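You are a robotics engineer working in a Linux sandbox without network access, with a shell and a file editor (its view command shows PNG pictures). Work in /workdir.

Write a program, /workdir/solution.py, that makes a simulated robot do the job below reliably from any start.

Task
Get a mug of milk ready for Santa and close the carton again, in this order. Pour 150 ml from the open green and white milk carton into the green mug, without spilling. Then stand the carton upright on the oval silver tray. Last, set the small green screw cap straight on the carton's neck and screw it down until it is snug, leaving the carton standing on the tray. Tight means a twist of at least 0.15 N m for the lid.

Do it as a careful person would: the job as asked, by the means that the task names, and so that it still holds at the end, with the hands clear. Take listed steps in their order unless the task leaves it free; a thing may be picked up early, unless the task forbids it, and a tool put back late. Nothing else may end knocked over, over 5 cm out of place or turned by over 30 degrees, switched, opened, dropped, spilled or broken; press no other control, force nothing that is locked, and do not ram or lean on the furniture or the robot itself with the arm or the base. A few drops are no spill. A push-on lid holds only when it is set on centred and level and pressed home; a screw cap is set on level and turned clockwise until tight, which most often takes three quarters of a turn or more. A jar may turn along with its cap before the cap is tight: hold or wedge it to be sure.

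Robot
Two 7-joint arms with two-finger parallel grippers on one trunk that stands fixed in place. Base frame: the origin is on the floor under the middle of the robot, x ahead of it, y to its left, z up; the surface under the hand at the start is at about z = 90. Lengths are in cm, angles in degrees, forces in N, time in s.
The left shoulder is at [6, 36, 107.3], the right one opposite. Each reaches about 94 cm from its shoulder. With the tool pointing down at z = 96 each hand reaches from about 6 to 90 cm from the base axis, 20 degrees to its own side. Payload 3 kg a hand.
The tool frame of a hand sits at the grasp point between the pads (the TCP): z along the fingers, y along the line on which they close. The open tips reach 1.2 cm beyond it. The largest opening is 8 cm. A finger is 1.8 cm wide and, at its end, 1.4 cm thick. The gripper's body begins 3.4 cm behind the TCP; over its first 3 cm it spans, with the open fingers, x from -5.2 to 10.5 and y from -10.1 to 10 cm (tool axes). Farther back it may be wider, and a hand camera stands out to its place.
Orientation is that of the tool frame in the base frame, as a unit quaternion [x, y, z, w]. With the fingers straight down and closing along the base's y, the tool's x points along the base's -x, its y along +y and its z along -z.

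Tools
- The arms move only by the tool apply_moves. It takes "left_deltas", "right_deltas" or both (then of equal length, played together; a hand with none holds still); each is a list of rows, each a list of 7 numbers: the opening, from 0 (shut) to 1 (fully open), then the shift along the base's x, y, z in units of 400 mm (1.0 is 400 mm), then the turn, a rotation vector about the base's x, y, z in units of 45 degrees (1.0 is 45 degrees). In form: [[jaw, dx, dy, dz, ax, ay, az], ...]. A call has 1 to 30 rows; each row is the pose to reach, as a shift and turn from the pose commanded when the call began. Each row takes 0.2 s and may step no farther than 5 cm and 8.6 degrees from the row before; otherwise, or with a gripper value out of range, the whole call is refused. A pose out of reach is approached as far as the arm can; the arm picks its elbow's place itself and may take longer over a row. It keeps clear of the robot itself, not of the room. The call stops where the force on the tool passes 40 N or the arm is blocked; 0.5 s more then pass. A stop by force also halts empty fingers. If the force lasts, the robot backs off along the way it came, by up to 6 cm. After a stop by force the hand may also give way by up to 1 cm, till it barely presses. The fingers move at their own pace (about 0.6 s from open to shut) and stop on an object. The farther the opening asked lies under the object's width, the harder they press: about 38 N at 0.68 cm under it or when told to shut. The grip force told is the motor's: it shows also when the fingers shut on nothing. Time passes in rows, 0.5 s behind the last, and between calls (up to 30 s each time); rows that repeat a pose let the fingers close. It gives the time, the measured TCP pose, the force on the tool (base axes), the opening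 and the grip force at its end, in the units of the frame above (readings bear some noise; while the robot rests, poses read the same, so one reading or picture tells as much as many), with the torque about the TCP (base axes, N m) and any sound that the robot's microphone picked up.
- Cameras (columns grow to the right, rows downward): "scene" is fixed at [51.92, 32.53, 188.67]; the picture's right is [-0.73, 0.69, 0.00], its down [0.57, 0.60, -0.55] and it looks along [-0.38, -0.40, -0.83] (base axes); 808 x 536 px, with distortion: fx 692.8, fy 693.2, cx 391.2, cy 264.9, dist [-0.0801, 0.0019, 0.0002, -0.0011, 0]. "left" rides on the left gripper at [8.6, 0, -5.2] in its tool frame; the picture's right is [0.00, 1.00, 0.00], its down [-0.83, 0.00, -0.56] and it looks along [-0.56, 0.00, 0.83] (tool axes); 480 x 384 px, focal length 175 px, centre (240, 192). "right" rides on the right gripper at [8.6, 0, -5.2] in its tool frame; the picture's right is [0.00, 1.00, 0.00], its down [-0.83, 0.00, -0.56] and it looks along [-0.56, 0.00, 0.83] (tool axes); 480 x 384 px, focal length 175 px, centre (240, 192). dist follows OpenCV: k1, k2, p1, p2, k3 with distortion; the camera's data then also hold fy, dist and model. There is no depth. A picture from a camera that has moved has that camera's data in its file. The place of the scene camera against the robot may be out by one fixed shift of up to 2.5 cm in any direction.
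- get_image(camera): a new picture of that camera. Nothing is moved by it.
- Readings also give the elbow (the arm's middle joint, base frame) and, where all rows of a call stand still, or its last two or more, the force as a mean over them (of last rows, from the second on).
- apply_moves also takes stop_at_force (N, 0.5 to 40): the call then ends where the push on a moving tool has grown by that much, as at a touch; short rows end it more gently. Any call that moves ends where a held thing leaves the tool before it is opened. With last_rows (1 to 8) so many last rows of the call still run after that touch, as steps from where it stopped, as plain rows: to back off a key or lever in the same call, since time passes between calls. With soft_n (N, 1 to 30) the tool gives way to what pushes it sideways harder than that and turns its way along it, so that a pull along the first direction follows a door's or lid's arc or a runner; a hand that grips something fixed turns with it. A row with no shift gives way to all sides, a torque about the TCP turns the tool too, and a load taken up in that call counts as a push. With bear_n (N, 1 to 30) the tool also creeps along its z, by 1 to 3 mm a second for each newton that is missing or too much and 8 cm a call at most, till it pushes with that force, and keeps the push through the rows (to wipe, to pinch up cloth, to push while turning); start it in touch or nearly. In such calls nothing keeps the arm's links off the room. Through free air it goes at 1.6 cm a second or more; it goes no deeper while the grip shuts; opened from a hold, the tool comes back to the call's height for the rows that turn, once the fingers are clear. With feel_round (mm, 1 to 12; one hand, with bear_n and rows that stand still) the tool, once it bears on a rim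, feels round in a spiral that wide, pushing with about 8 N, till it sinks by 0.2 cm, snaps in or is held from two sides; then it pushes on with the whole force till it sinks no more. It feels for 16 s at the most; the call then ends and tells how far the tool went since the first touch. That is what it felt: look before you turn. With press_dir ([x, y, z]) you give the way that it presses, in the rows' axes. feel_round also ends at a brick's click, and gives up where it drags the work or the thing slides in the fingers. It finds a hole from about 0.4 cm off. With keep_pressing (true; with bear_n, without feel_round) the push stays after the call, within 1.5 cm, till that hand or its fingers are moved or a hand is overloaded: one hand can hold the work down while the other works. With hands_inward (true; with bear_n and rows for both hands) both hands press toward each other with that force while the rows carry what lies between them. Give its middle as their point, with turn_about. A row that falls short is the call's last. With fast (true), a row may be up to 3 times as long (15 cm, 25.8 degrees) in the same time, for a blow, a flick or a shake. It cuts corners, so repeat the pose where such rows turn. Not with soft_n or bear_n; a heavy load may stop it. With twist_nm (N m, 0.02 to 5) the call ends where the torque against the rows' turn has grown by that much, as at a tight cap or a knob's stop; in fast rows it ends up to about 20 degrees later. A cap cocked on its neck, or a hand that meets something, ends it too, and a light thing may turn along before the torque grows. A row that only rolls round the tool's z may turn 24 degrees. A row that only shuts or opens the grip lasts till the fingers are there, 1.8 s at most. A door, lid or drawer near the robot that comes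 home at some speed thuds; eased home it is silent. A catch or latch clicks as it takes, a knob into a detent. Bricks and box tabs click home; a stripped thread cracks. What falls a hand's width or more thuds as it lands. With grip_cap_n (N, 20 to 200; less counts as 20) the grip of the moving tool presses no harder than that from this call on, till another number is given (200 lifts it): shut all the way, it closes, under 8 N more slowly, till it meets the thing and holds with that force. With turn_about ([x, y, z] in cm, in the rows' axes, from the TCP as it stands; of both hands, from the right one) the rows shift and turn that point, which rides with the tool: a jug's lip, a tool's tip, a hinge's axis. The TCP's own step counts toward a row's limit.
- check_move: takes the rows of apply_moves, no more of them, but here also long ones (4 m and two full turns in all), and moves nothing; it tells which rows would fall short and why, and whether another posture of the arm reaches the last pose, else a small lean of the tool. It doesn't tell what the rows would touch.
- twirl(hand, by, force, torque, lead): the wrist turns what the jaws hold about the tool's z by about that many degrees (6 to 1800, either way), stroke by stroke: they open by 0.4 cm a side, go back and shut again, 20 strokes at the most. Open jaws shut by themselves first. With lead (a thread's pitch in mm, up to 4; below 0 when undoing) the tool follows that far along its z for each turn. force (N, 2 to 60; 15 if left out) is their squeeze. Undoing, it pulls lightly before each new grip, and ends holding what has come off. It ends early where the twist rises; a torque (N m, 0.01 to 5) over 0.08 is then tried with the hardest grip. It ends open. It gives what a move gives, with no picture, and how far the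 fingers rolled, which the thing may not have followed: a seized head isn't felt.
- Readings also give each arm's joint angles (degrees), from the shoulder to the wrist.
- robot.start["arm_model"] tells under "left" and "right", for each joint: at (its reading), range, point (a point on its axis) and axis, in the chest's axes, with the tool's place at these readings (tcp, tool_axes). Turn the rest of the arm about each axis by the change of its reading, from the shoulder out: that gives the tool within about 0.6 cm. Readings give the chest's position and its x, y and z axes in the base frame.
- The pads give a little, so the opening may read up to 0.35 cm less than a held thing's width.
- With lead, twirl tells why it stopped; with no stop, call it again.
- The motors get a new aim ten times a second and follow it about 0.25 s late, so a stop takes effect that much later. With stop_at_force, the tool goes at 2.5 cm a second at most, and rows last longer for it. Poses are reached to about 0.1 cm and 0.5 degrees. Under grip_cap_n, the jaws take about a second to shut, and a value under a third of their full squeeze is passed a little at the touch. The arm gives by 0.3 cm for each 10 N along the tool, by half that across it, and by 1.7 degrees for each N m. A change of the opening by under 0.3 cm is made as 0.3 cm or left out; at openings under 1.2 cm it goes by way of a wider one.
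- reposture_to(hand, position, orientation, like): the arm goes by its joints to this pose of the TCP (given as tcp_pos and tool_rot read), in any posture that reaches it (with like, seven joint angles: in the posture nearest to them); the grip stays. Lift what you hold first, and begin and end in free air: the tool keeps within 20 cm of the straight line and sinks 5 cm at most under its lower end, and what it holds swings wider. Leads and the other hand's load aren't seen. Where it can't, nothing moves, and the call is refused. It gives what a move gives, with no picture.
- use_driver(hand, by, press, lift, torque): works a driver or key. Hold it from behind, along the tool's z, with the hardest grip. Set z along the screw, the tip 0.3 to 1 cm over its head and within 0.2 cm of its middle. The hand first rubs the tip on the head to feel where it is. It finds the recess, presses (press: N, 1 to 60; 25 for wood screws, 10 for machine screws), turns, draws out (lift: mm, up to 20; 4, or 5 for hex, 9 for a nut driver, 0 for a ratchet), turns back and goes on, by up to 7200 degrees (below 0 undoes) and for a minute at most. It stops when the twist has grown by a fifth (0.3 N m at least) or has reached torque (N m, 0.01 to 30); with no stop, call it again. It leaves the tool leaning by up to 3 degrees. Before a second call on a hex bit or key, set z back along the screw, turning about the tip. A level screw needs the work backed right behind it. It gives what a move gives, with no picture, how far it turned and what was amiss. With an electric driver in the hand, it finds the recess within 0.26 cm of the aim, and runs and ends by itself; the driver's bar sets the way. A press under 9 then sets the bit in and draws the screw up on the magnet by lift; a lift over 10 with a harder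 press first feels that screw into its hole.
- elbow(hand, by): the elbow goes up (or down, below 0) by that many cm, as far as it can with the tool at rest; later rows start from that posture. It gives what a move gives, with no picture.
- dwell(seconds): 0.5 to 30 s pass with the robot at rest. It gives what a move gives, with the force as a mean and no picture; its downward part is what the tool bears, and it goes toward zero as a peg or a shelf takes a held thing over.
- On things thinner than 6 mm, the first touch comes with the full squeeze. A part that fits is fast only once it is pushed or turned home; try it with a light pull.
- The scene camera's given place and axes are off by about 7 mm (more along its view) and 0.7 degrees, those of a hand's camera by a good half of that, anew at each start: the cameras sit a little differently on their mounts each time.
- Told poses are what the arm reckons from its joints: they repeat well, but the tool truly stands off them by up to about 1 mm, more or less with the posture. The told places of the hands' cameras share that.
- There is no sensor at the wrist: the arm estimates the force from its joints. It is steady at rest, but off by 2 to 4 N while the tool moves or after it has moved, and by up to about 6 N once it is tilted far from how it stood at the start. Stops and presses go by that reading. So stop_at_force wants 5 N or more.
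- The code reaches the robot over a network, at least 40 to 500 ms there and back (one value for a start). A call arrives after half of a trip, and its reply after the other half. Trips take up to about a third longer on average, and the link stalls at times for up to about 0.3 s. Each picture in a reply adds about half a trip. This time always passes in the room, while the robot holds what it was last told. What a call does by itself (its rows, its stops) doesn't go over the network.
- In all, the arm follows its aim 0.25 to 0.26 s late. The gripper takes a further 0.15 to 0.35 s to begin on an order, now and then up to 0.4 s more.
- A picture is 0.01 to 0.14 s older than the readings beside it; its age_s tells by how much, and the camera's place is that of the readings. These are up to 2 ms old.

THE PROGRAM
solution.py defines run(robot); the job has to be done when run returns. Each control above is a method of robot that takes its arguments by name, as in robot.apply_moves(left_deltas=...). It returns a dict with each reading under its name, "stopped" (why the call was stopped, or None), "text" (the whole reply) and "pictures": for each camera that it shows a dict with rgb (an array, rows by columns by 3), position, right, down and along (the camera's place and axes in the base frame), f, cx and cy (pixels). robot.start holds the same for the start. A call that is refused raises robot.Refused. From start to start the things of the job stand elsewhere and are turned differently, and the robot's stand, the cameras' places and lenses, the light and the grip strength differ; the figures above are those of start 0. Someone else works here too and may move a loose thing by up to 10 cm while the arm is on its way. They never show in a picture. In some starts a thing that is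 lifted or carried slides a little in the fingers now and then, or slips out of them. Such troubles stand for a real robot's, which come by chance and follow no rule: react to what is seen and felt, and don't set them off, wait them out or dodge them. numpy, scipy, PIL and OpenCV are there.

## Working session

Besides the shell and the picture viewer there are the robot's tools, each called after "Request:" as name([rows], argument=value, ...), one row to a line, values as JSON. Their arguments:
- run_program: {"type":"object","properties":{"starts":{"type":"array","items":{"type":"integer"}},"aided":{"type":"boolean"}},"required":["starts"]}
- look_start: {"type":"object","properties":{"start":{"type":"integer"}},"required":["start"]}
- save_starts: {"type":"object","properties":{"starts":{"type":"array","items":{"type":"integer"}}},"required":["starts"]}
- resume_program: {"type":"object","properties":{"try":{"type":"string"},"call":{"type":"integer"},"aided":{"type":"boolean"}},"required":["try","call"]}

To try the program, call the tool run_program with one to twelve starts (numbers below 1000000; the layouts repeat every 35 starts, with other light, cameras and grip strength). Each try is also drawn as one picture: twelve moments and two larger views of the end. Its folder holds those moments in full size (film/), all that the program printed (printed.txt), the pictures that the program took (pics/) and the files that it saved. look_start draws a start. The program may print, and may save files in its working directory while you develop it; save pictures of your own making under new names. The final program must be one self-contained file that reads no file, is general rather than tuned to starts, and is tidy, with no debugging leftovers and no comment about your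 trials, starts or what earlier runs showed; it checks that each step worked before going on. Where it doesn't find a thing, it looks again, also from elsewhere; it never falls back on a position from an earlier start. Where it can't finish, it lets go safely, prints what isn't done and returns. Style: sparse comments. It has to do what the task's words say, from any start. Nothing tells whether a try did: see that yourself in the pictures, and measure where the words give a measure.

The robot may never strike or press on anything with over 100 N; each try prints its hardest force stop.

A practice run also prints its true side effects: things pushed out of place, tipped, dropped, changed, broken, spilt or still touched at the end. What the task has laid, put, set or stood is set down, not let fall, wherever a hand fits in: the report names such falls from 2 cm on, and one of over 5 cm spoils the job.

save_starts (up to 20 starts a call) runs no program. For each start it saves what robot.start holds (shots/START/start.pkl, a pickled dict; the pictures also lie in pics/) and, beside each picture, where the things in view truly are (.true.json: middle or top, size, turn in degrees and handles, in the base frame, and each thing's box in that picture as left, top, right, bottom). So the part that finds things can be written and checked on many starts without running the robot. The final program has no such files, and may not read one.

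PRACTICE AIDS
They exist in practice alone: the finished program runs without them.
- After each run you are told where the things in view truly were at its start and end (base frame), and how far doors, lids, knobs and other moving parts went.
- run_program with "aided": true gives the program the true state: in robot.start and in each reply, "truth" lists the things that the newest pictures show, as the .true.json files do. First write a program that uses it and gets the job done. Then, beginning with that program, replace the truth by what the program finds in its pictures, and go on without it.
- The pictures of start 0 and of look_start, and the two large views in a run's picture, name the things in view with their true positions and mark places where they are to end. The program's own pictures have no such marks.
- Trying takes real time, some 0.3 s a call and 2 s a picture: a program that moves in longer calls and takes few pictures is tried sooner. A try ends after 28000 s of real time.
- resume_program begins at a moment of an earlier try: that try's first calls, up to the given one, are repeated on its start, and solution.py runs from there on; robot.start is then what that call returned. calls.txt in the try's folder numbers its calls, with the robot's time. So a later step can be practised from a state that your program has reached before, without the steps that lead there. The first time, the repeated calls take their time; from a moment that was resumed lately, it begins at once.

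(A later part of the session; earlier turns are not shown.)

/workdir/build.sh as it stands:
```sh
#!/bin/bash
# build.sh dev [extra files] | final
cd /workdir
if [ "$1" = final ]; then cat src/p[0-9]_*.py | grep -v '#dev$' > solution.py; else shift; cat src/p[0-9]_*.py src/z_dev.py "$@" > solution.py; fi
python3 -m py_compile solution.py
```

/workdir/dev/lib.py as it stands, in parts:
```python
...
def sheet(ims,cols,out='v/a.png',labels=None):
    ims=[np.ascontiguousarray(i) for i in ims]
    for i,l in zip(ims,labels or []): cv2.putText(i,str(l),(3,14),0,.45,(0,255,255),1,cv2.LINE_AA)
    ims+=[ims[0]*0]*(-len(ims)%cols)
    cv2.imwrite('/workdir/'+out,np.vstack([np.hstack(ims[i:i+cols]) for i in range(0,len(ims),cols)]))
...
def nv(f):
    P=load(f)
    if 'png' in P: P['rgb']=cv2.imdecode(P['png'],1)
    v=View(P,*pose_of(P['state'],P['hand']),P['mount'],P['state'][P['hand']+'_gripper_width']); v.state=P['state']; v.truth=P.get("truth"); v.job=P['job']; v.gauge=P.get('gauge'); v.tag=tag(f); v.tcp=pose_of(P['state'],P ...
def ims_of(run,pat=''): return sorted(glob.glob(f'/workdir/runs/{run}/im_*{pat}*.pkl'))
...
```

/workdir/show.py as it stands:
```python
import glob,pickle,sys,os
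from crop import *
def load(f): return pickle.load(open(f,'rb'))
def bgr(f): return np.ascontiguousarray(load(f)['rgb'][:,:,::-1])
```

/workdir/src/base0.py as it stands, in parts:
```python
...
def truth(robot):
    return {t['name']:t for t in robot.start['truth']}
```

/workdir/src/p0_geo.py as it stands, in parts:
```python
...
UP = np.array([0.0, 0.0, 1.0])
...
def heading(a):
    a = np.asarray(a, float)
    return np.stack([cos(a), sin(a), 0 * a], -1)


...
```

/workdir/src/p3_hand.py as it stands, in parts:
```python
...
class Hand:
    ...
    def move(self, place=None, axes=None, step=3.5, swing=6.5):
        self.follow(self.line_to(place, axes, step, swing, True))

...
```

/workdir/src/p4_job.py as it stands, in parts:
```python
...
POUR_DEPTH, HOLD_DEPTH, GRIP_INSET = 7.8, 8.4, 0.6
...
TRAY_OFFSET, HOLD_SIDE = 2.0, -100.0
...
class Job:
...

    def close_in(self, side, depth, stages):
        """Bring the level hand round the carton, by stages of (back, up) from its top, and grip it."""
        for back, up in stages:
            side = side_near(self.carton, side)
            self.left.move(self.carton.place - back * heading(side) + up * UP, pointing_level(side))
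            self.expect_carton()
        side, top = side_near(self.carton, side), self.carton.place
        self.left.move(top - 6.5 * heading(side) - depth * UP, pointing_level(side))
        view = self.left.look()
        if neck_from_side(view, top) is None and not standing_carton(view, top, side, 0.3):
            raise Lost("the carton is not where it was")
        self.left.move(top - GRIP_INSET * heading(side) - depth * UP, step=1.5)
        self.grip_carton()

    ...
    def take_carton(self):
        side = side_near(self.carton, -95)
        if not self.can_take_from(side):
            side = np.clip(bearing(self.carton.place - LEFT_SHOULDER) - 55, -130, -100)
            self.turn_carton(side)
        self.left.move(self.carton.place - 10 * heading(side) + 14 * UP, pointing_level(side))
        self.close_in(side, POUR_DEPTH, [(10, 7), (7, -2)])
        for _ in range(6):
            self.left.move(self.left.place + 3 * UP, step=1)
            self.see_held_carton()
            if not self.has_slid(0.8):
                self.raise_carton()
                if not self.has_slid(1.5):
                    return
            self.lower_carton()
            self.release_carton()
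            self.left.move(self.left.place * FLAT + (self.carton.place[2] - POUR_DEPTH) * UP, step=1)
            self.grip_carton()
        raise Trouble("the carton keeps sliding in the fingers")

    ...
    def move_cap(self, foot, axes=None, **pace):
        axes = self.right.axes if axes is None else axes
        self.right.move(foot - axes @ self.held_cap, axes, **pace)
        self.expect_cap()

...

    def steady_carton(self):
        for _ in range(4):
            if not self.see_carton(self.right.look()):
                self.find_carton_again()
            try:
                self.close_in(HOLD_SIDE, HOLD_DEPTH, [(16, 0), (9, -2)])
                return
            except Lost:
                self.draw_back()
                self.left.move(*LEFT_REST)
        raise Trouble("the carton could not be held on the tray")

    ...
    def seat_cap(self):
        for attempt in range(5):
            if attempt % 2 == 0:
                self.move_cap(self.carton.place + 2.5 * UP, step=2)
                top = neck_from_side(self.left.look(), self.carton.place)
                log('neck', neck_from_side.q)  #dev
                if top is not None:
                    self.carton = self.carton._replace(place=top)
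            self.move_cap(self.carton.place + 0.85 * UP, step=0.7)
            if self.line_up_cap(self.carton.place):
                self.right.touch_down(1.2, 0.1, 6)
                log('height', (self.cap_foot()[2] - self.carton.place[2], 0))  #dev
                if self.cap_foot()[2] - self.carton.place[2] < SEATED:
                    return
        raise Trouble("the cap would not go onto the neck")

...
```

```bash
cd /workdir; cat src/x_nopour.py; python3 - <<'E'
def sub(p,pairs):
    s=open(p).read()
    for a,b in pairs:
        assert a in s,(p,a)
        s=s.replace(a,b)
    open(p,'w').write(s)
sub('src/p4_job.py',[
("    def close_in(self, side, depth, stages):","    def close_in(self, side, depth, inset, stages):"),
("        self.left.move(top - GRIP_INSET * heading(side) - depth * UP, step=1.5)","        self.left.move(top - inset * heading(side) - depth * UP, step=1.5)"),
("self.close_in(side, POUR_DEPTH, [(10, 7), (7, -2)])","self.close_in(side, POUR_DEPTH, GRIP_INSET, [(10, 7), (7, -2)])"),
("""    def steady_carton(self):
""","""    def steady_carton(self):
        \"\"\"Hold the carton where the left camera, as it sits on its mount, sees what is over the neck.\"\"\"
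        higher = 0.8 * max(-self.left.mount[0], 0)
        farther = np.clip(self.left.mount[2], higher, 1.0)
"""),
("self.close_in(HOLD_SIDE, HOLD_DEPTH, [(16, 0), (9, -2)])","self.close_in(HOLD_SIDE, HOLD_DEPTH - higher, GRIP_INSET + farther, [(16, 0), (9, -2)])"),
("self.move_cap(self.carton.place + 0.85 * UP, step=0.7)","self.move_cap(self.carton.place + (0.85 - 0.1 * attempt) * UP, step=0.7)"),
])
E
./build.sh dev src/x_nopour.py
```

```text
def _quick(self):
    for t in (60, 70): self.tilt_to(t); self.look_into_mug()
Job.fill_mug = _quick
```

Request:
run_program(starts=[1026,1024,316,315,308,175,171,1027], aided=true)

```text
start 1026: the program ran to its end; ended at 179 s after 97 calls; force stops 0; side effects: none; picture: runs/053_start1026/film.png
truly, at the start (base frame, cm): milk carton middle [27.3, -6.7, 101.6], turned -104.0 degrees; mug middle [32.7, 18.7, 94.7], turned 151.0 degrees; silver tray middle [27.4, -38.8, 91.7], turned -80.0 degrees; fir garland middle [58.2, -45.2, 103.3], turned -90.0 degrees; table lamp middle [29.9, -59.8, 107.5], turned -90.0 degrees; berry sprig middle [40.9, -13.5, 92.7], turned -80.0 degrees
truly, at the end (base frame, cm): milk carton middle [27.4, -36.5, 103.6], turned -106.0 degrees; mug middle [32.7, 18.7, 94.7], turned 151.0 degrees; silver tray middle [27.4, -38.8, 91.7], turned -80.0 degrees; lid middle [27.4, -36.5, 115.0], turned -62.0 degrees; berry sprig middle [40.9, -13.5, 92.7], turned -80.0 degrees; table lamp middle [29.9, -59.8, 107.5], turned -90.0 degrees; left sideboard drawer middle [42.2, 1.4, 76.1], slid to 0.0 (shut 0.0, open 34.0)
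truly, parts that move: left sideboard drawer slides from 0 (shut) to 340 (open) mm: 0 at the start, 0 to 0 on the way, 0 at the end; wide sideboard drawer slides from 0 (shut) to 340 (open) mm: 0 at the start, 0 to 0 on the way, 0 at the end
The mug holds about 0 ml.
Done.

start 1024: the program ran to its end; ended at 191 s after 94 calls; force stops 0; side effects: none; picture: runs/053_start1024/film.png
truly, at the start (base frame, cm): milk carton middle [26.9, -4.1, 101.6], turned 5.0 degrees; mug middle [27.2, 11.0, 94.7], turned 121.0 degrees; silver tray middle [27.4, -33.8, 91.7], turned -80.0 degrees; fir garland middle [58.2, -40.2, 103.3], turned -90.0 degrees; table lamp middle [29.9, -54.8, 107.5], turned -90.0 degrees; berry sprig middle [40.9, -8.5, 92.7], turned -80.0 degrees
truly, at the end (base frame, cm): milk carton middle [26.8, -31.8, 103.6], turned -10.0 degrees; mug middle [27.2, 11.0, 94.7], turned 121.0 degrees; silver tray middle [27.4, -33.8, 91.7], turned -80.0 degrees; lid middle [26.8, -31.8, 115.0], turned -53.0 degrees; berry sprig middle [40.9, -8.5, 92.7], turned -80.0 degrees; table lamp middle [29.9, -54.8, 107.5], turned -90.0 degrees
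truly, parts that move: left sideboard drawer slides from 0 (shut) to 340 (open) mm: 0 at the start, 0 to 0 on the way, 0 at the end
The mug holds about 0 ml.
Done.

start 316: the program ran to its end; ended at 190 s after 97 calls; force stops 0; side effects: none; picture: runs/053_start316/film.png
truly, at the start (base frame, cm): milk carton middle [34.2, -10.2, 101.6], turned -178.0 degrees; mug middle [32.9, 6.2, 94.7], turned -98.0 degrees; silver tray middle [32.4, -43.8, 91.7], turned -80.0 degrees; table lamp middle [34.9, -64.8, 107.5], turned -90.0 degrees; fir garland middle [63.2, -50.2, 103.3], turned -90.0 degrees; berry sprig middle [45.9, -18.5, 92.7], turned -80.0 degrees
truly, at the end (base frame, cm): milk carton middle [32.1, -41.2, 103.6], turned 170.0 degrees; mug middle [32.9, 6.2, 94.7], turned -98.0 degrees; silver tray middle [32.4, -43.8, 91.7], turned -80.0 degrees; lid middle [32.1, -41.2, 115.1], turned -54.0 degrees; berry sprig middle [45.9, -18.5, 92.7], turned -80.0 degrees; table lamp middle [34.9, -64.8, 107.5], turned -90.0 degrees; left sideboard drawer middle [47.2, -3.6, 76.1], slid to 0.0 (shut 0.0, open 34.0)
truly, parts that move: left sideboard drawer slides from 0 (shut) to 340 (open) mm: 0 at the start, 0 to 0 on the way, 0 at the end; wide sideboard drawer slides from 0 (shut) to 340 (open) mm: 0 at the start, 0 to 0 on the way, 0 at the end
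The mug holds about 0 ml.
Done.

start 315: the program ran to its end; ended at 183 s after 96 calls; force stops 0; side effects: none; picture: runs/053_start315/film.png
truly, at the start (base frame, cm): milk carton middle [29.7, -10.9, 101.6], turned 177.0 degrees; mug middle [25.9, 17.8, 94.7], turned 55.0 degrees; silver tray middle [27.4, -38.8, 91.7], turned -80.0 degrees; fir garland middle [58.2, -45.2, 103.3], turned -90.0 degrees; table lamp middle [29.9, -59.8, 107.5], turned -90.0 degrees
truly, at the end (base frame, cm): milk carton middle [26.9, -36.3, 103.6], turned 170.0 degrees; mug middle [25.9, 17.8, 94.7], turned 55.0 degrees; silver tray middle [27.4, -38.8, 91.7], turned -80.0 degrees; lid middle [26.9, -36.3, 115.0], turned -40.0 degrees; berry sprig middle [40.9, -13.5, 92.7], turned -80.0 degrees; table lamp middle [29.9, -59.8, 107.5], turned -90.0 degrees; left sideboard drawer middle [42.2, 1.4, 76.1], slid to 0.0 (shut 0.0, open 34.0)
truly, parts that move: left sideboard drawer slides from 0 (shut) to 340 (open) mm: 0 at the start, 0 to 0 on the way, 0 at the end; wide sideboard drawer slides from 0 (shut) to 340 (open) mm: 0 at the start, 0 to 0 on the way, 0 at the end
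The mug holds about 0 ml.
Done.

start 308: the program ran to its end; ended at 194 s after 110 calls; force stops 0; side effects: none; picture: runs/053_start308/film.png
truly, at the start (base frame, cm): milk carton middle [27.7, -4.4, 101.6], turned 124.0 degrees; mug middle [32.1, 18.7, 94.7], turned 138.0 degrees; silver tray middle [27.4, -33.8, 91.7], turned -80.0 degrees; fir garland middle [58.2, -40.2, 103.3], turned -90.0 degrees; table lamp middle [29.9, -54.8, 107.5], turned -90.0 degrees
truly, at the end (base frame, cm): milk carton middle [26.9, -31.2, 103.6], turned 171.0 degrees; mug middle [32.1, 18.7, 94.7], turned 138.0 degrees; silver tray middle [27.4, -33.8, 91.7], turned -80.0 degrees; lid middle [26.9, -31.2, 115.1], turned -53.0 degrees; berry sprig middle [40.9, -8.5, 92.7], turned -80.0 degrees; table lamp middle [29.9, -54.8, 107.5], turned -90.0 degrees
truly, parts that move: left sideboard drawer slides from 0 (shut) to 340 (open) mm: 0 at the start, 0 to 0 on the way, 0 at the end
The mug holds about 0 ml.
Done.

start 175: the program ran to its end; ended at 195 s after 97 calls; force stops 0; side effects: none; picture: runs/053_start175/film.png
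truly, at the start (base frame, cm): milk carton middle [29.7, -10.9, 101.6], turned 177.0 degrees; mug middle [25.9, 17.8, 94.7], turned 55.0 degrees; silver tray middle [27.4, -38.8, 91.7], turned -80.0 degrees; table lamp middle [29.9, -59.8, 107.5], turned -90.0 degrees; berry sprig middle [40.9, -13.5, 92.7], turned -80.0 degrees; fir garland middle [58.2, -45.2, 103.3], turned -90.0 degrees
truly, at the end (base frame, cm): milk carton middle [26.9, -36.2, 103.6], turned 169.0 degrees; mug middle [25.9, 17.8, 94.7], turned 55.0 degrees; silver tray middle [27.4, -38.8, 91.7], turned -80.0 degrees; lid middle [26.9, -36.2, 115.0], turned -56.0 degrees; berry sprig middle [40.9, -13.5, 92.7], turned -80.0 degrees; table lamp middle [29.9, -59.8, 107.5], turned -90.0 degrees
truly, parts that move: left sideboard drawer slides from 0 (shut) to 340 (open) mm: 0 at the start, 0 to 0 on the way, 0 at the end
The mug holds about 0 ml.
Done.

start 171: the program ran to its end; ended at 179 s after 97 calls; force stops 0; side effects: none; picture: runs/053_start171/film.png
truly, at the start (base frame, cm): milk carton middle [30.2, -6.4, 101.6], turned 0.0 degrees; mug middle [33.7, 8.7, 94.7], turned -74.0 degrees; silver tray middle [27.4, -38.8, 91.7], turned -80.0 degrees; fir garland middle [58.2, -45.2, 103.3], turned -90.0 degrees; table lamp middle [29.9, -59.8, 107.5], turned -90.0 degrees; berry sprig middle [40.9, -13.5, 92.7], turned -80.0 degrees
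truly, at the end (base frame, cm): milk carton middle [26.8, -36.4, 103.6], turned -9.0 degrees; mug middle [33.7, 8.7, 94.7], turned -74.0 degrees; silver tray middle [27.4, -38.8, 91.7], turned -80.0 degrees; lid middle [26.8, -36.4, 115.0], turned -41.0 degrees; berry sprig middle [40.9, -13.5, 92.7], turned -80.0 degrees; table lamp middle [29.9, -59.8, 107.5], turned -90.0 degrees; left sideboard drawer middle [42.2, 1.4, 76.1], slid to 0.0 (shut 0.0, open 34.0)
truly, parts that move: left sideboard drawer slides from 0 (shut) to 340 (open) mm: 0 at the start, 0 to 0 on the way, 0 at the end; wide sideboard drawer slides from 0 (shut) to 340 (open) mm: 0 at the start, 0 to 0 on the way, 0 at the end
The mug holds about 0 ml.
Done.

start 1027: the program ran to its end; ended at 195 s after 97 calls; force stops 0; side effects: none; picture: runs/053_start1027/film.png
truly, at the start (base frame, cm): milk carton middle [32.7, -10.0, 101.6], turned 8.0 degrees; mug middle [37.3, 14.5, 94.7], turned -33.0 degrees; silver tray middle [32.4, -43.8, 91.7], turned -80.0 degrees; table lamp middle [34.9, -64.8, 107.5], turned -90.0 degrees; fir garland middle [63.2, -50.2, 103.3], turned -90.0 degrees; berry sprig middle [45.9, -18.5, 92.7], turned -80.0 degrees
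truly, at the end (base frame, cm): milk carton middle [32.0, -41.1, 103.6], turned -10.0 degrees; mug middle [37.3, 14.5, 94.7], turned -33.0 degrees; silver tray middle [32.4, -43.8, 91.7], turned -80.0 degrees; lid middle [32.0, -41.1, 115.0], turned -40.0 degrees; berry sprig middle [45.9, -18.5, 92.7], turned -80.0 degrees; table lamp middle [34.9, -64.8, 107.5], turned -90.0 degrees; left sideboard drawer middle [47.2, -3.6, 76.1], slid to 0.0 (shut 0.0, open 34.0)
truly, parts that move: left sideboard drawer slides from 0 (shut) to 340 (open) mm: 0 at the start, 0 to 0 on the way, 0 at the end; lamp knob turns from 0 (shut) to 90 (open) degrees: 90 at the start, 90 to 90 on the way, 90 at the end; wide sideboard drawer slides from 0 (shut) to 340 (open) mm: 0 at the start, 0 to 0 on the way, 0 at the end
The mug holds about 0 ml.
Done.
```

```bash
cd /workdir; python3 dev/res.py 053; tail -12 runs/053_start1026/log.txt; cd dev; cat > g9.py <<'E'
from lib import *
ims=[];lab=[]
for run in ('053_start1026','053_start1024'):
  fs=ims_of(run)
  for f in [ims_of(run,'seat_cap')[0]]+ims_of(run,'line_up')[-2:]+fs[-1:]:
    v=nv(f); ims.append(v.picture['rgb'][:,:,::-1]); lab.append(os.path.basename(f)); S=v.state
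    print(lab[-1],S['left_gripper_width'],S['left_gripper_force'],S['left_contact_force'],S['left_torque'],S['right_contact_force'],S['left_tcp_pos'],S['right_tcp_pos'],v.truth['milk carton']['centre'],v.truth['milk carton']['yaw'],v.truth['milk carton']['tilt'])
sheet(ims,4,labels=lab)
E
python3 g9.py
```

```text
171 side-100/0 tray0.58 gap-0.09 tray0.60 room1.10 L0.73 L h-0.41/0 twOK242 h-0.74/-1
175 side-106/0 tray0.57 gap-0.17 tray0.61 room0.90 L0.66 L h-0.41/0 twOK252 h-0.76/1
308 side-107/0 tray0.52 gap0.06 tray0.49 room0.40 L0.85 L L h-0.49/0 twOK258 h-0.76/0
315 side-106/0 tray0.53 gap-0.06 tray0.61 room1.00 L0.79 L h-0.39/0 twOK253 h-0.72/0
316 side-98/0 tray0.66 gap-0.14 tray0.76 room0.90 L0.70 L h-0.41/0 twOK253 h-0.76/0
1024 side-100/0 tray0.53 gap-0.03 tray0.49 room1.00 L0.46 h-0.43/0 twOK258 h-0.74/0
1026 side-108/0 tray0.54 gap0.09 tray0.61 room1.00 L0.89 L h-0.47/0 twOK232 h-0.78/0
1027 side-105/0 tray0.68 gap-0.05 tray0.74 room1.00 L0.82 L h-0.42/0 twOK253 h-0.72/1
92.3 cap [ 25.88 -18.14  90.  ] (0.00 0.10 0.30 1.00 1.70 2.40 3.10 3.80)
109.3 done pick_cap 21 0
126.2 done steady_carton 25 0
127.8 neck (0.90 -0.05 0.06 0.15)
129.6 line 0.13 -0.12 0.89 -0.53 (0.90 0.96)
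131.2 line -0.02 0.03 0.26 -0.64 (0.83 0.89)
131.2 STOP stopped in row 12 (right hand): the force on the tool changed by as much as was asked; the commanded pose now 
134.5 height (-0.47 0)
134.5 done seat_cap 30 0
166.7 twirl the twist at the wrist rose to the torque asked for 232.00 [-0.05  0.06  0.59]
169.9 height (-0.78 0) 0.47
171.8 done tighten_cap 31 0
im_026_close_carton.seat_cap.pkl 6.67 33.4 [2.4, 1.5, 0.9] [0.16, -0.04, -0.19] [-0.1, 0.7, -2.8] [27.19, -35.43, 107.56] [26.88, -36.89, 119.08] [27.0, -36.8, 103.6] -99.0 0
im_029_seat_cap.line_up_cap.pkl 6.67 34.0 [2.4, 1.5, 0.5] [0.18, -0.06, -0.17] [0.7, 0.3, -1.9] [27.18, -35.43, 107.56] [26.88, -36.8, 117.01] [27.0, -36.8, 103.6] -99.0 0
im_030_seat_cap.line_up_cap.pkl 6.67 34.0 [2.4, 1.5, 0.5] [0.18, -0.06, -0.17] [0.7, 0.3, -1.9] [27.18, -35.43, 107.56] [26.88, -36.8, 117.01] [27.0, -36.8, 103.6] -99.0 0
im_031_tighten_cap.cap_is_down.pkl 6.67 33.4 [3.3, 2.2, -1.9] [-0.07, 0.01, -0.21] [-0.6, -1.0, -2.3] [27.21, -35.45, 107.56] [26.98, -36.8, 119.16] [27.0, -36.8, 103.6] -99.0 0
im_026_close_carton.seat_cap.pkl 6.67 31.9 [3.6, 0.6, 3.6] [0.2, 0.22, -0.1] [1.6, -0.8, 1.7] [26.99, -30.42, 107.34] [26.74, -31.89, 119.04] [26.7, -31.8, 103.6] -10.0 0
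im_027_seat_cap.line_up_cap.pkl 6.67 31.7 [3.5, 0.9, 4.3] [0.27, 0.25, -0.11] [0.1, -2.0, 2.1] [26.99, -30.42, 107.34] [26.69, -31.69, 117.4] [26.7, -31.8, 103.6] -10.0 0
im_028_seat_cap.line_up_cap.pkl 6.67 31.7 [3.5, 0.9, 4.3] [0.27, 0.25, -0.11] [0.1, -2.0, 2.1] [26.99, -30.42, 107.34] [26.69, -31.69, 117.4] [26.7, -31.8, 103.6] -10.0 0
im_029_tighten_cap.cap_is_down.pkl 6.67 31.8 [4.1, -0.2, 1.1] [0.07, 0.01, -0.17] [-0.4, -0.5, -1.3] [26.99, -30.44, 107.34] [26.67, -31.68, 119.14] [26.7, -31.7, 103.6] -10.0 0
```

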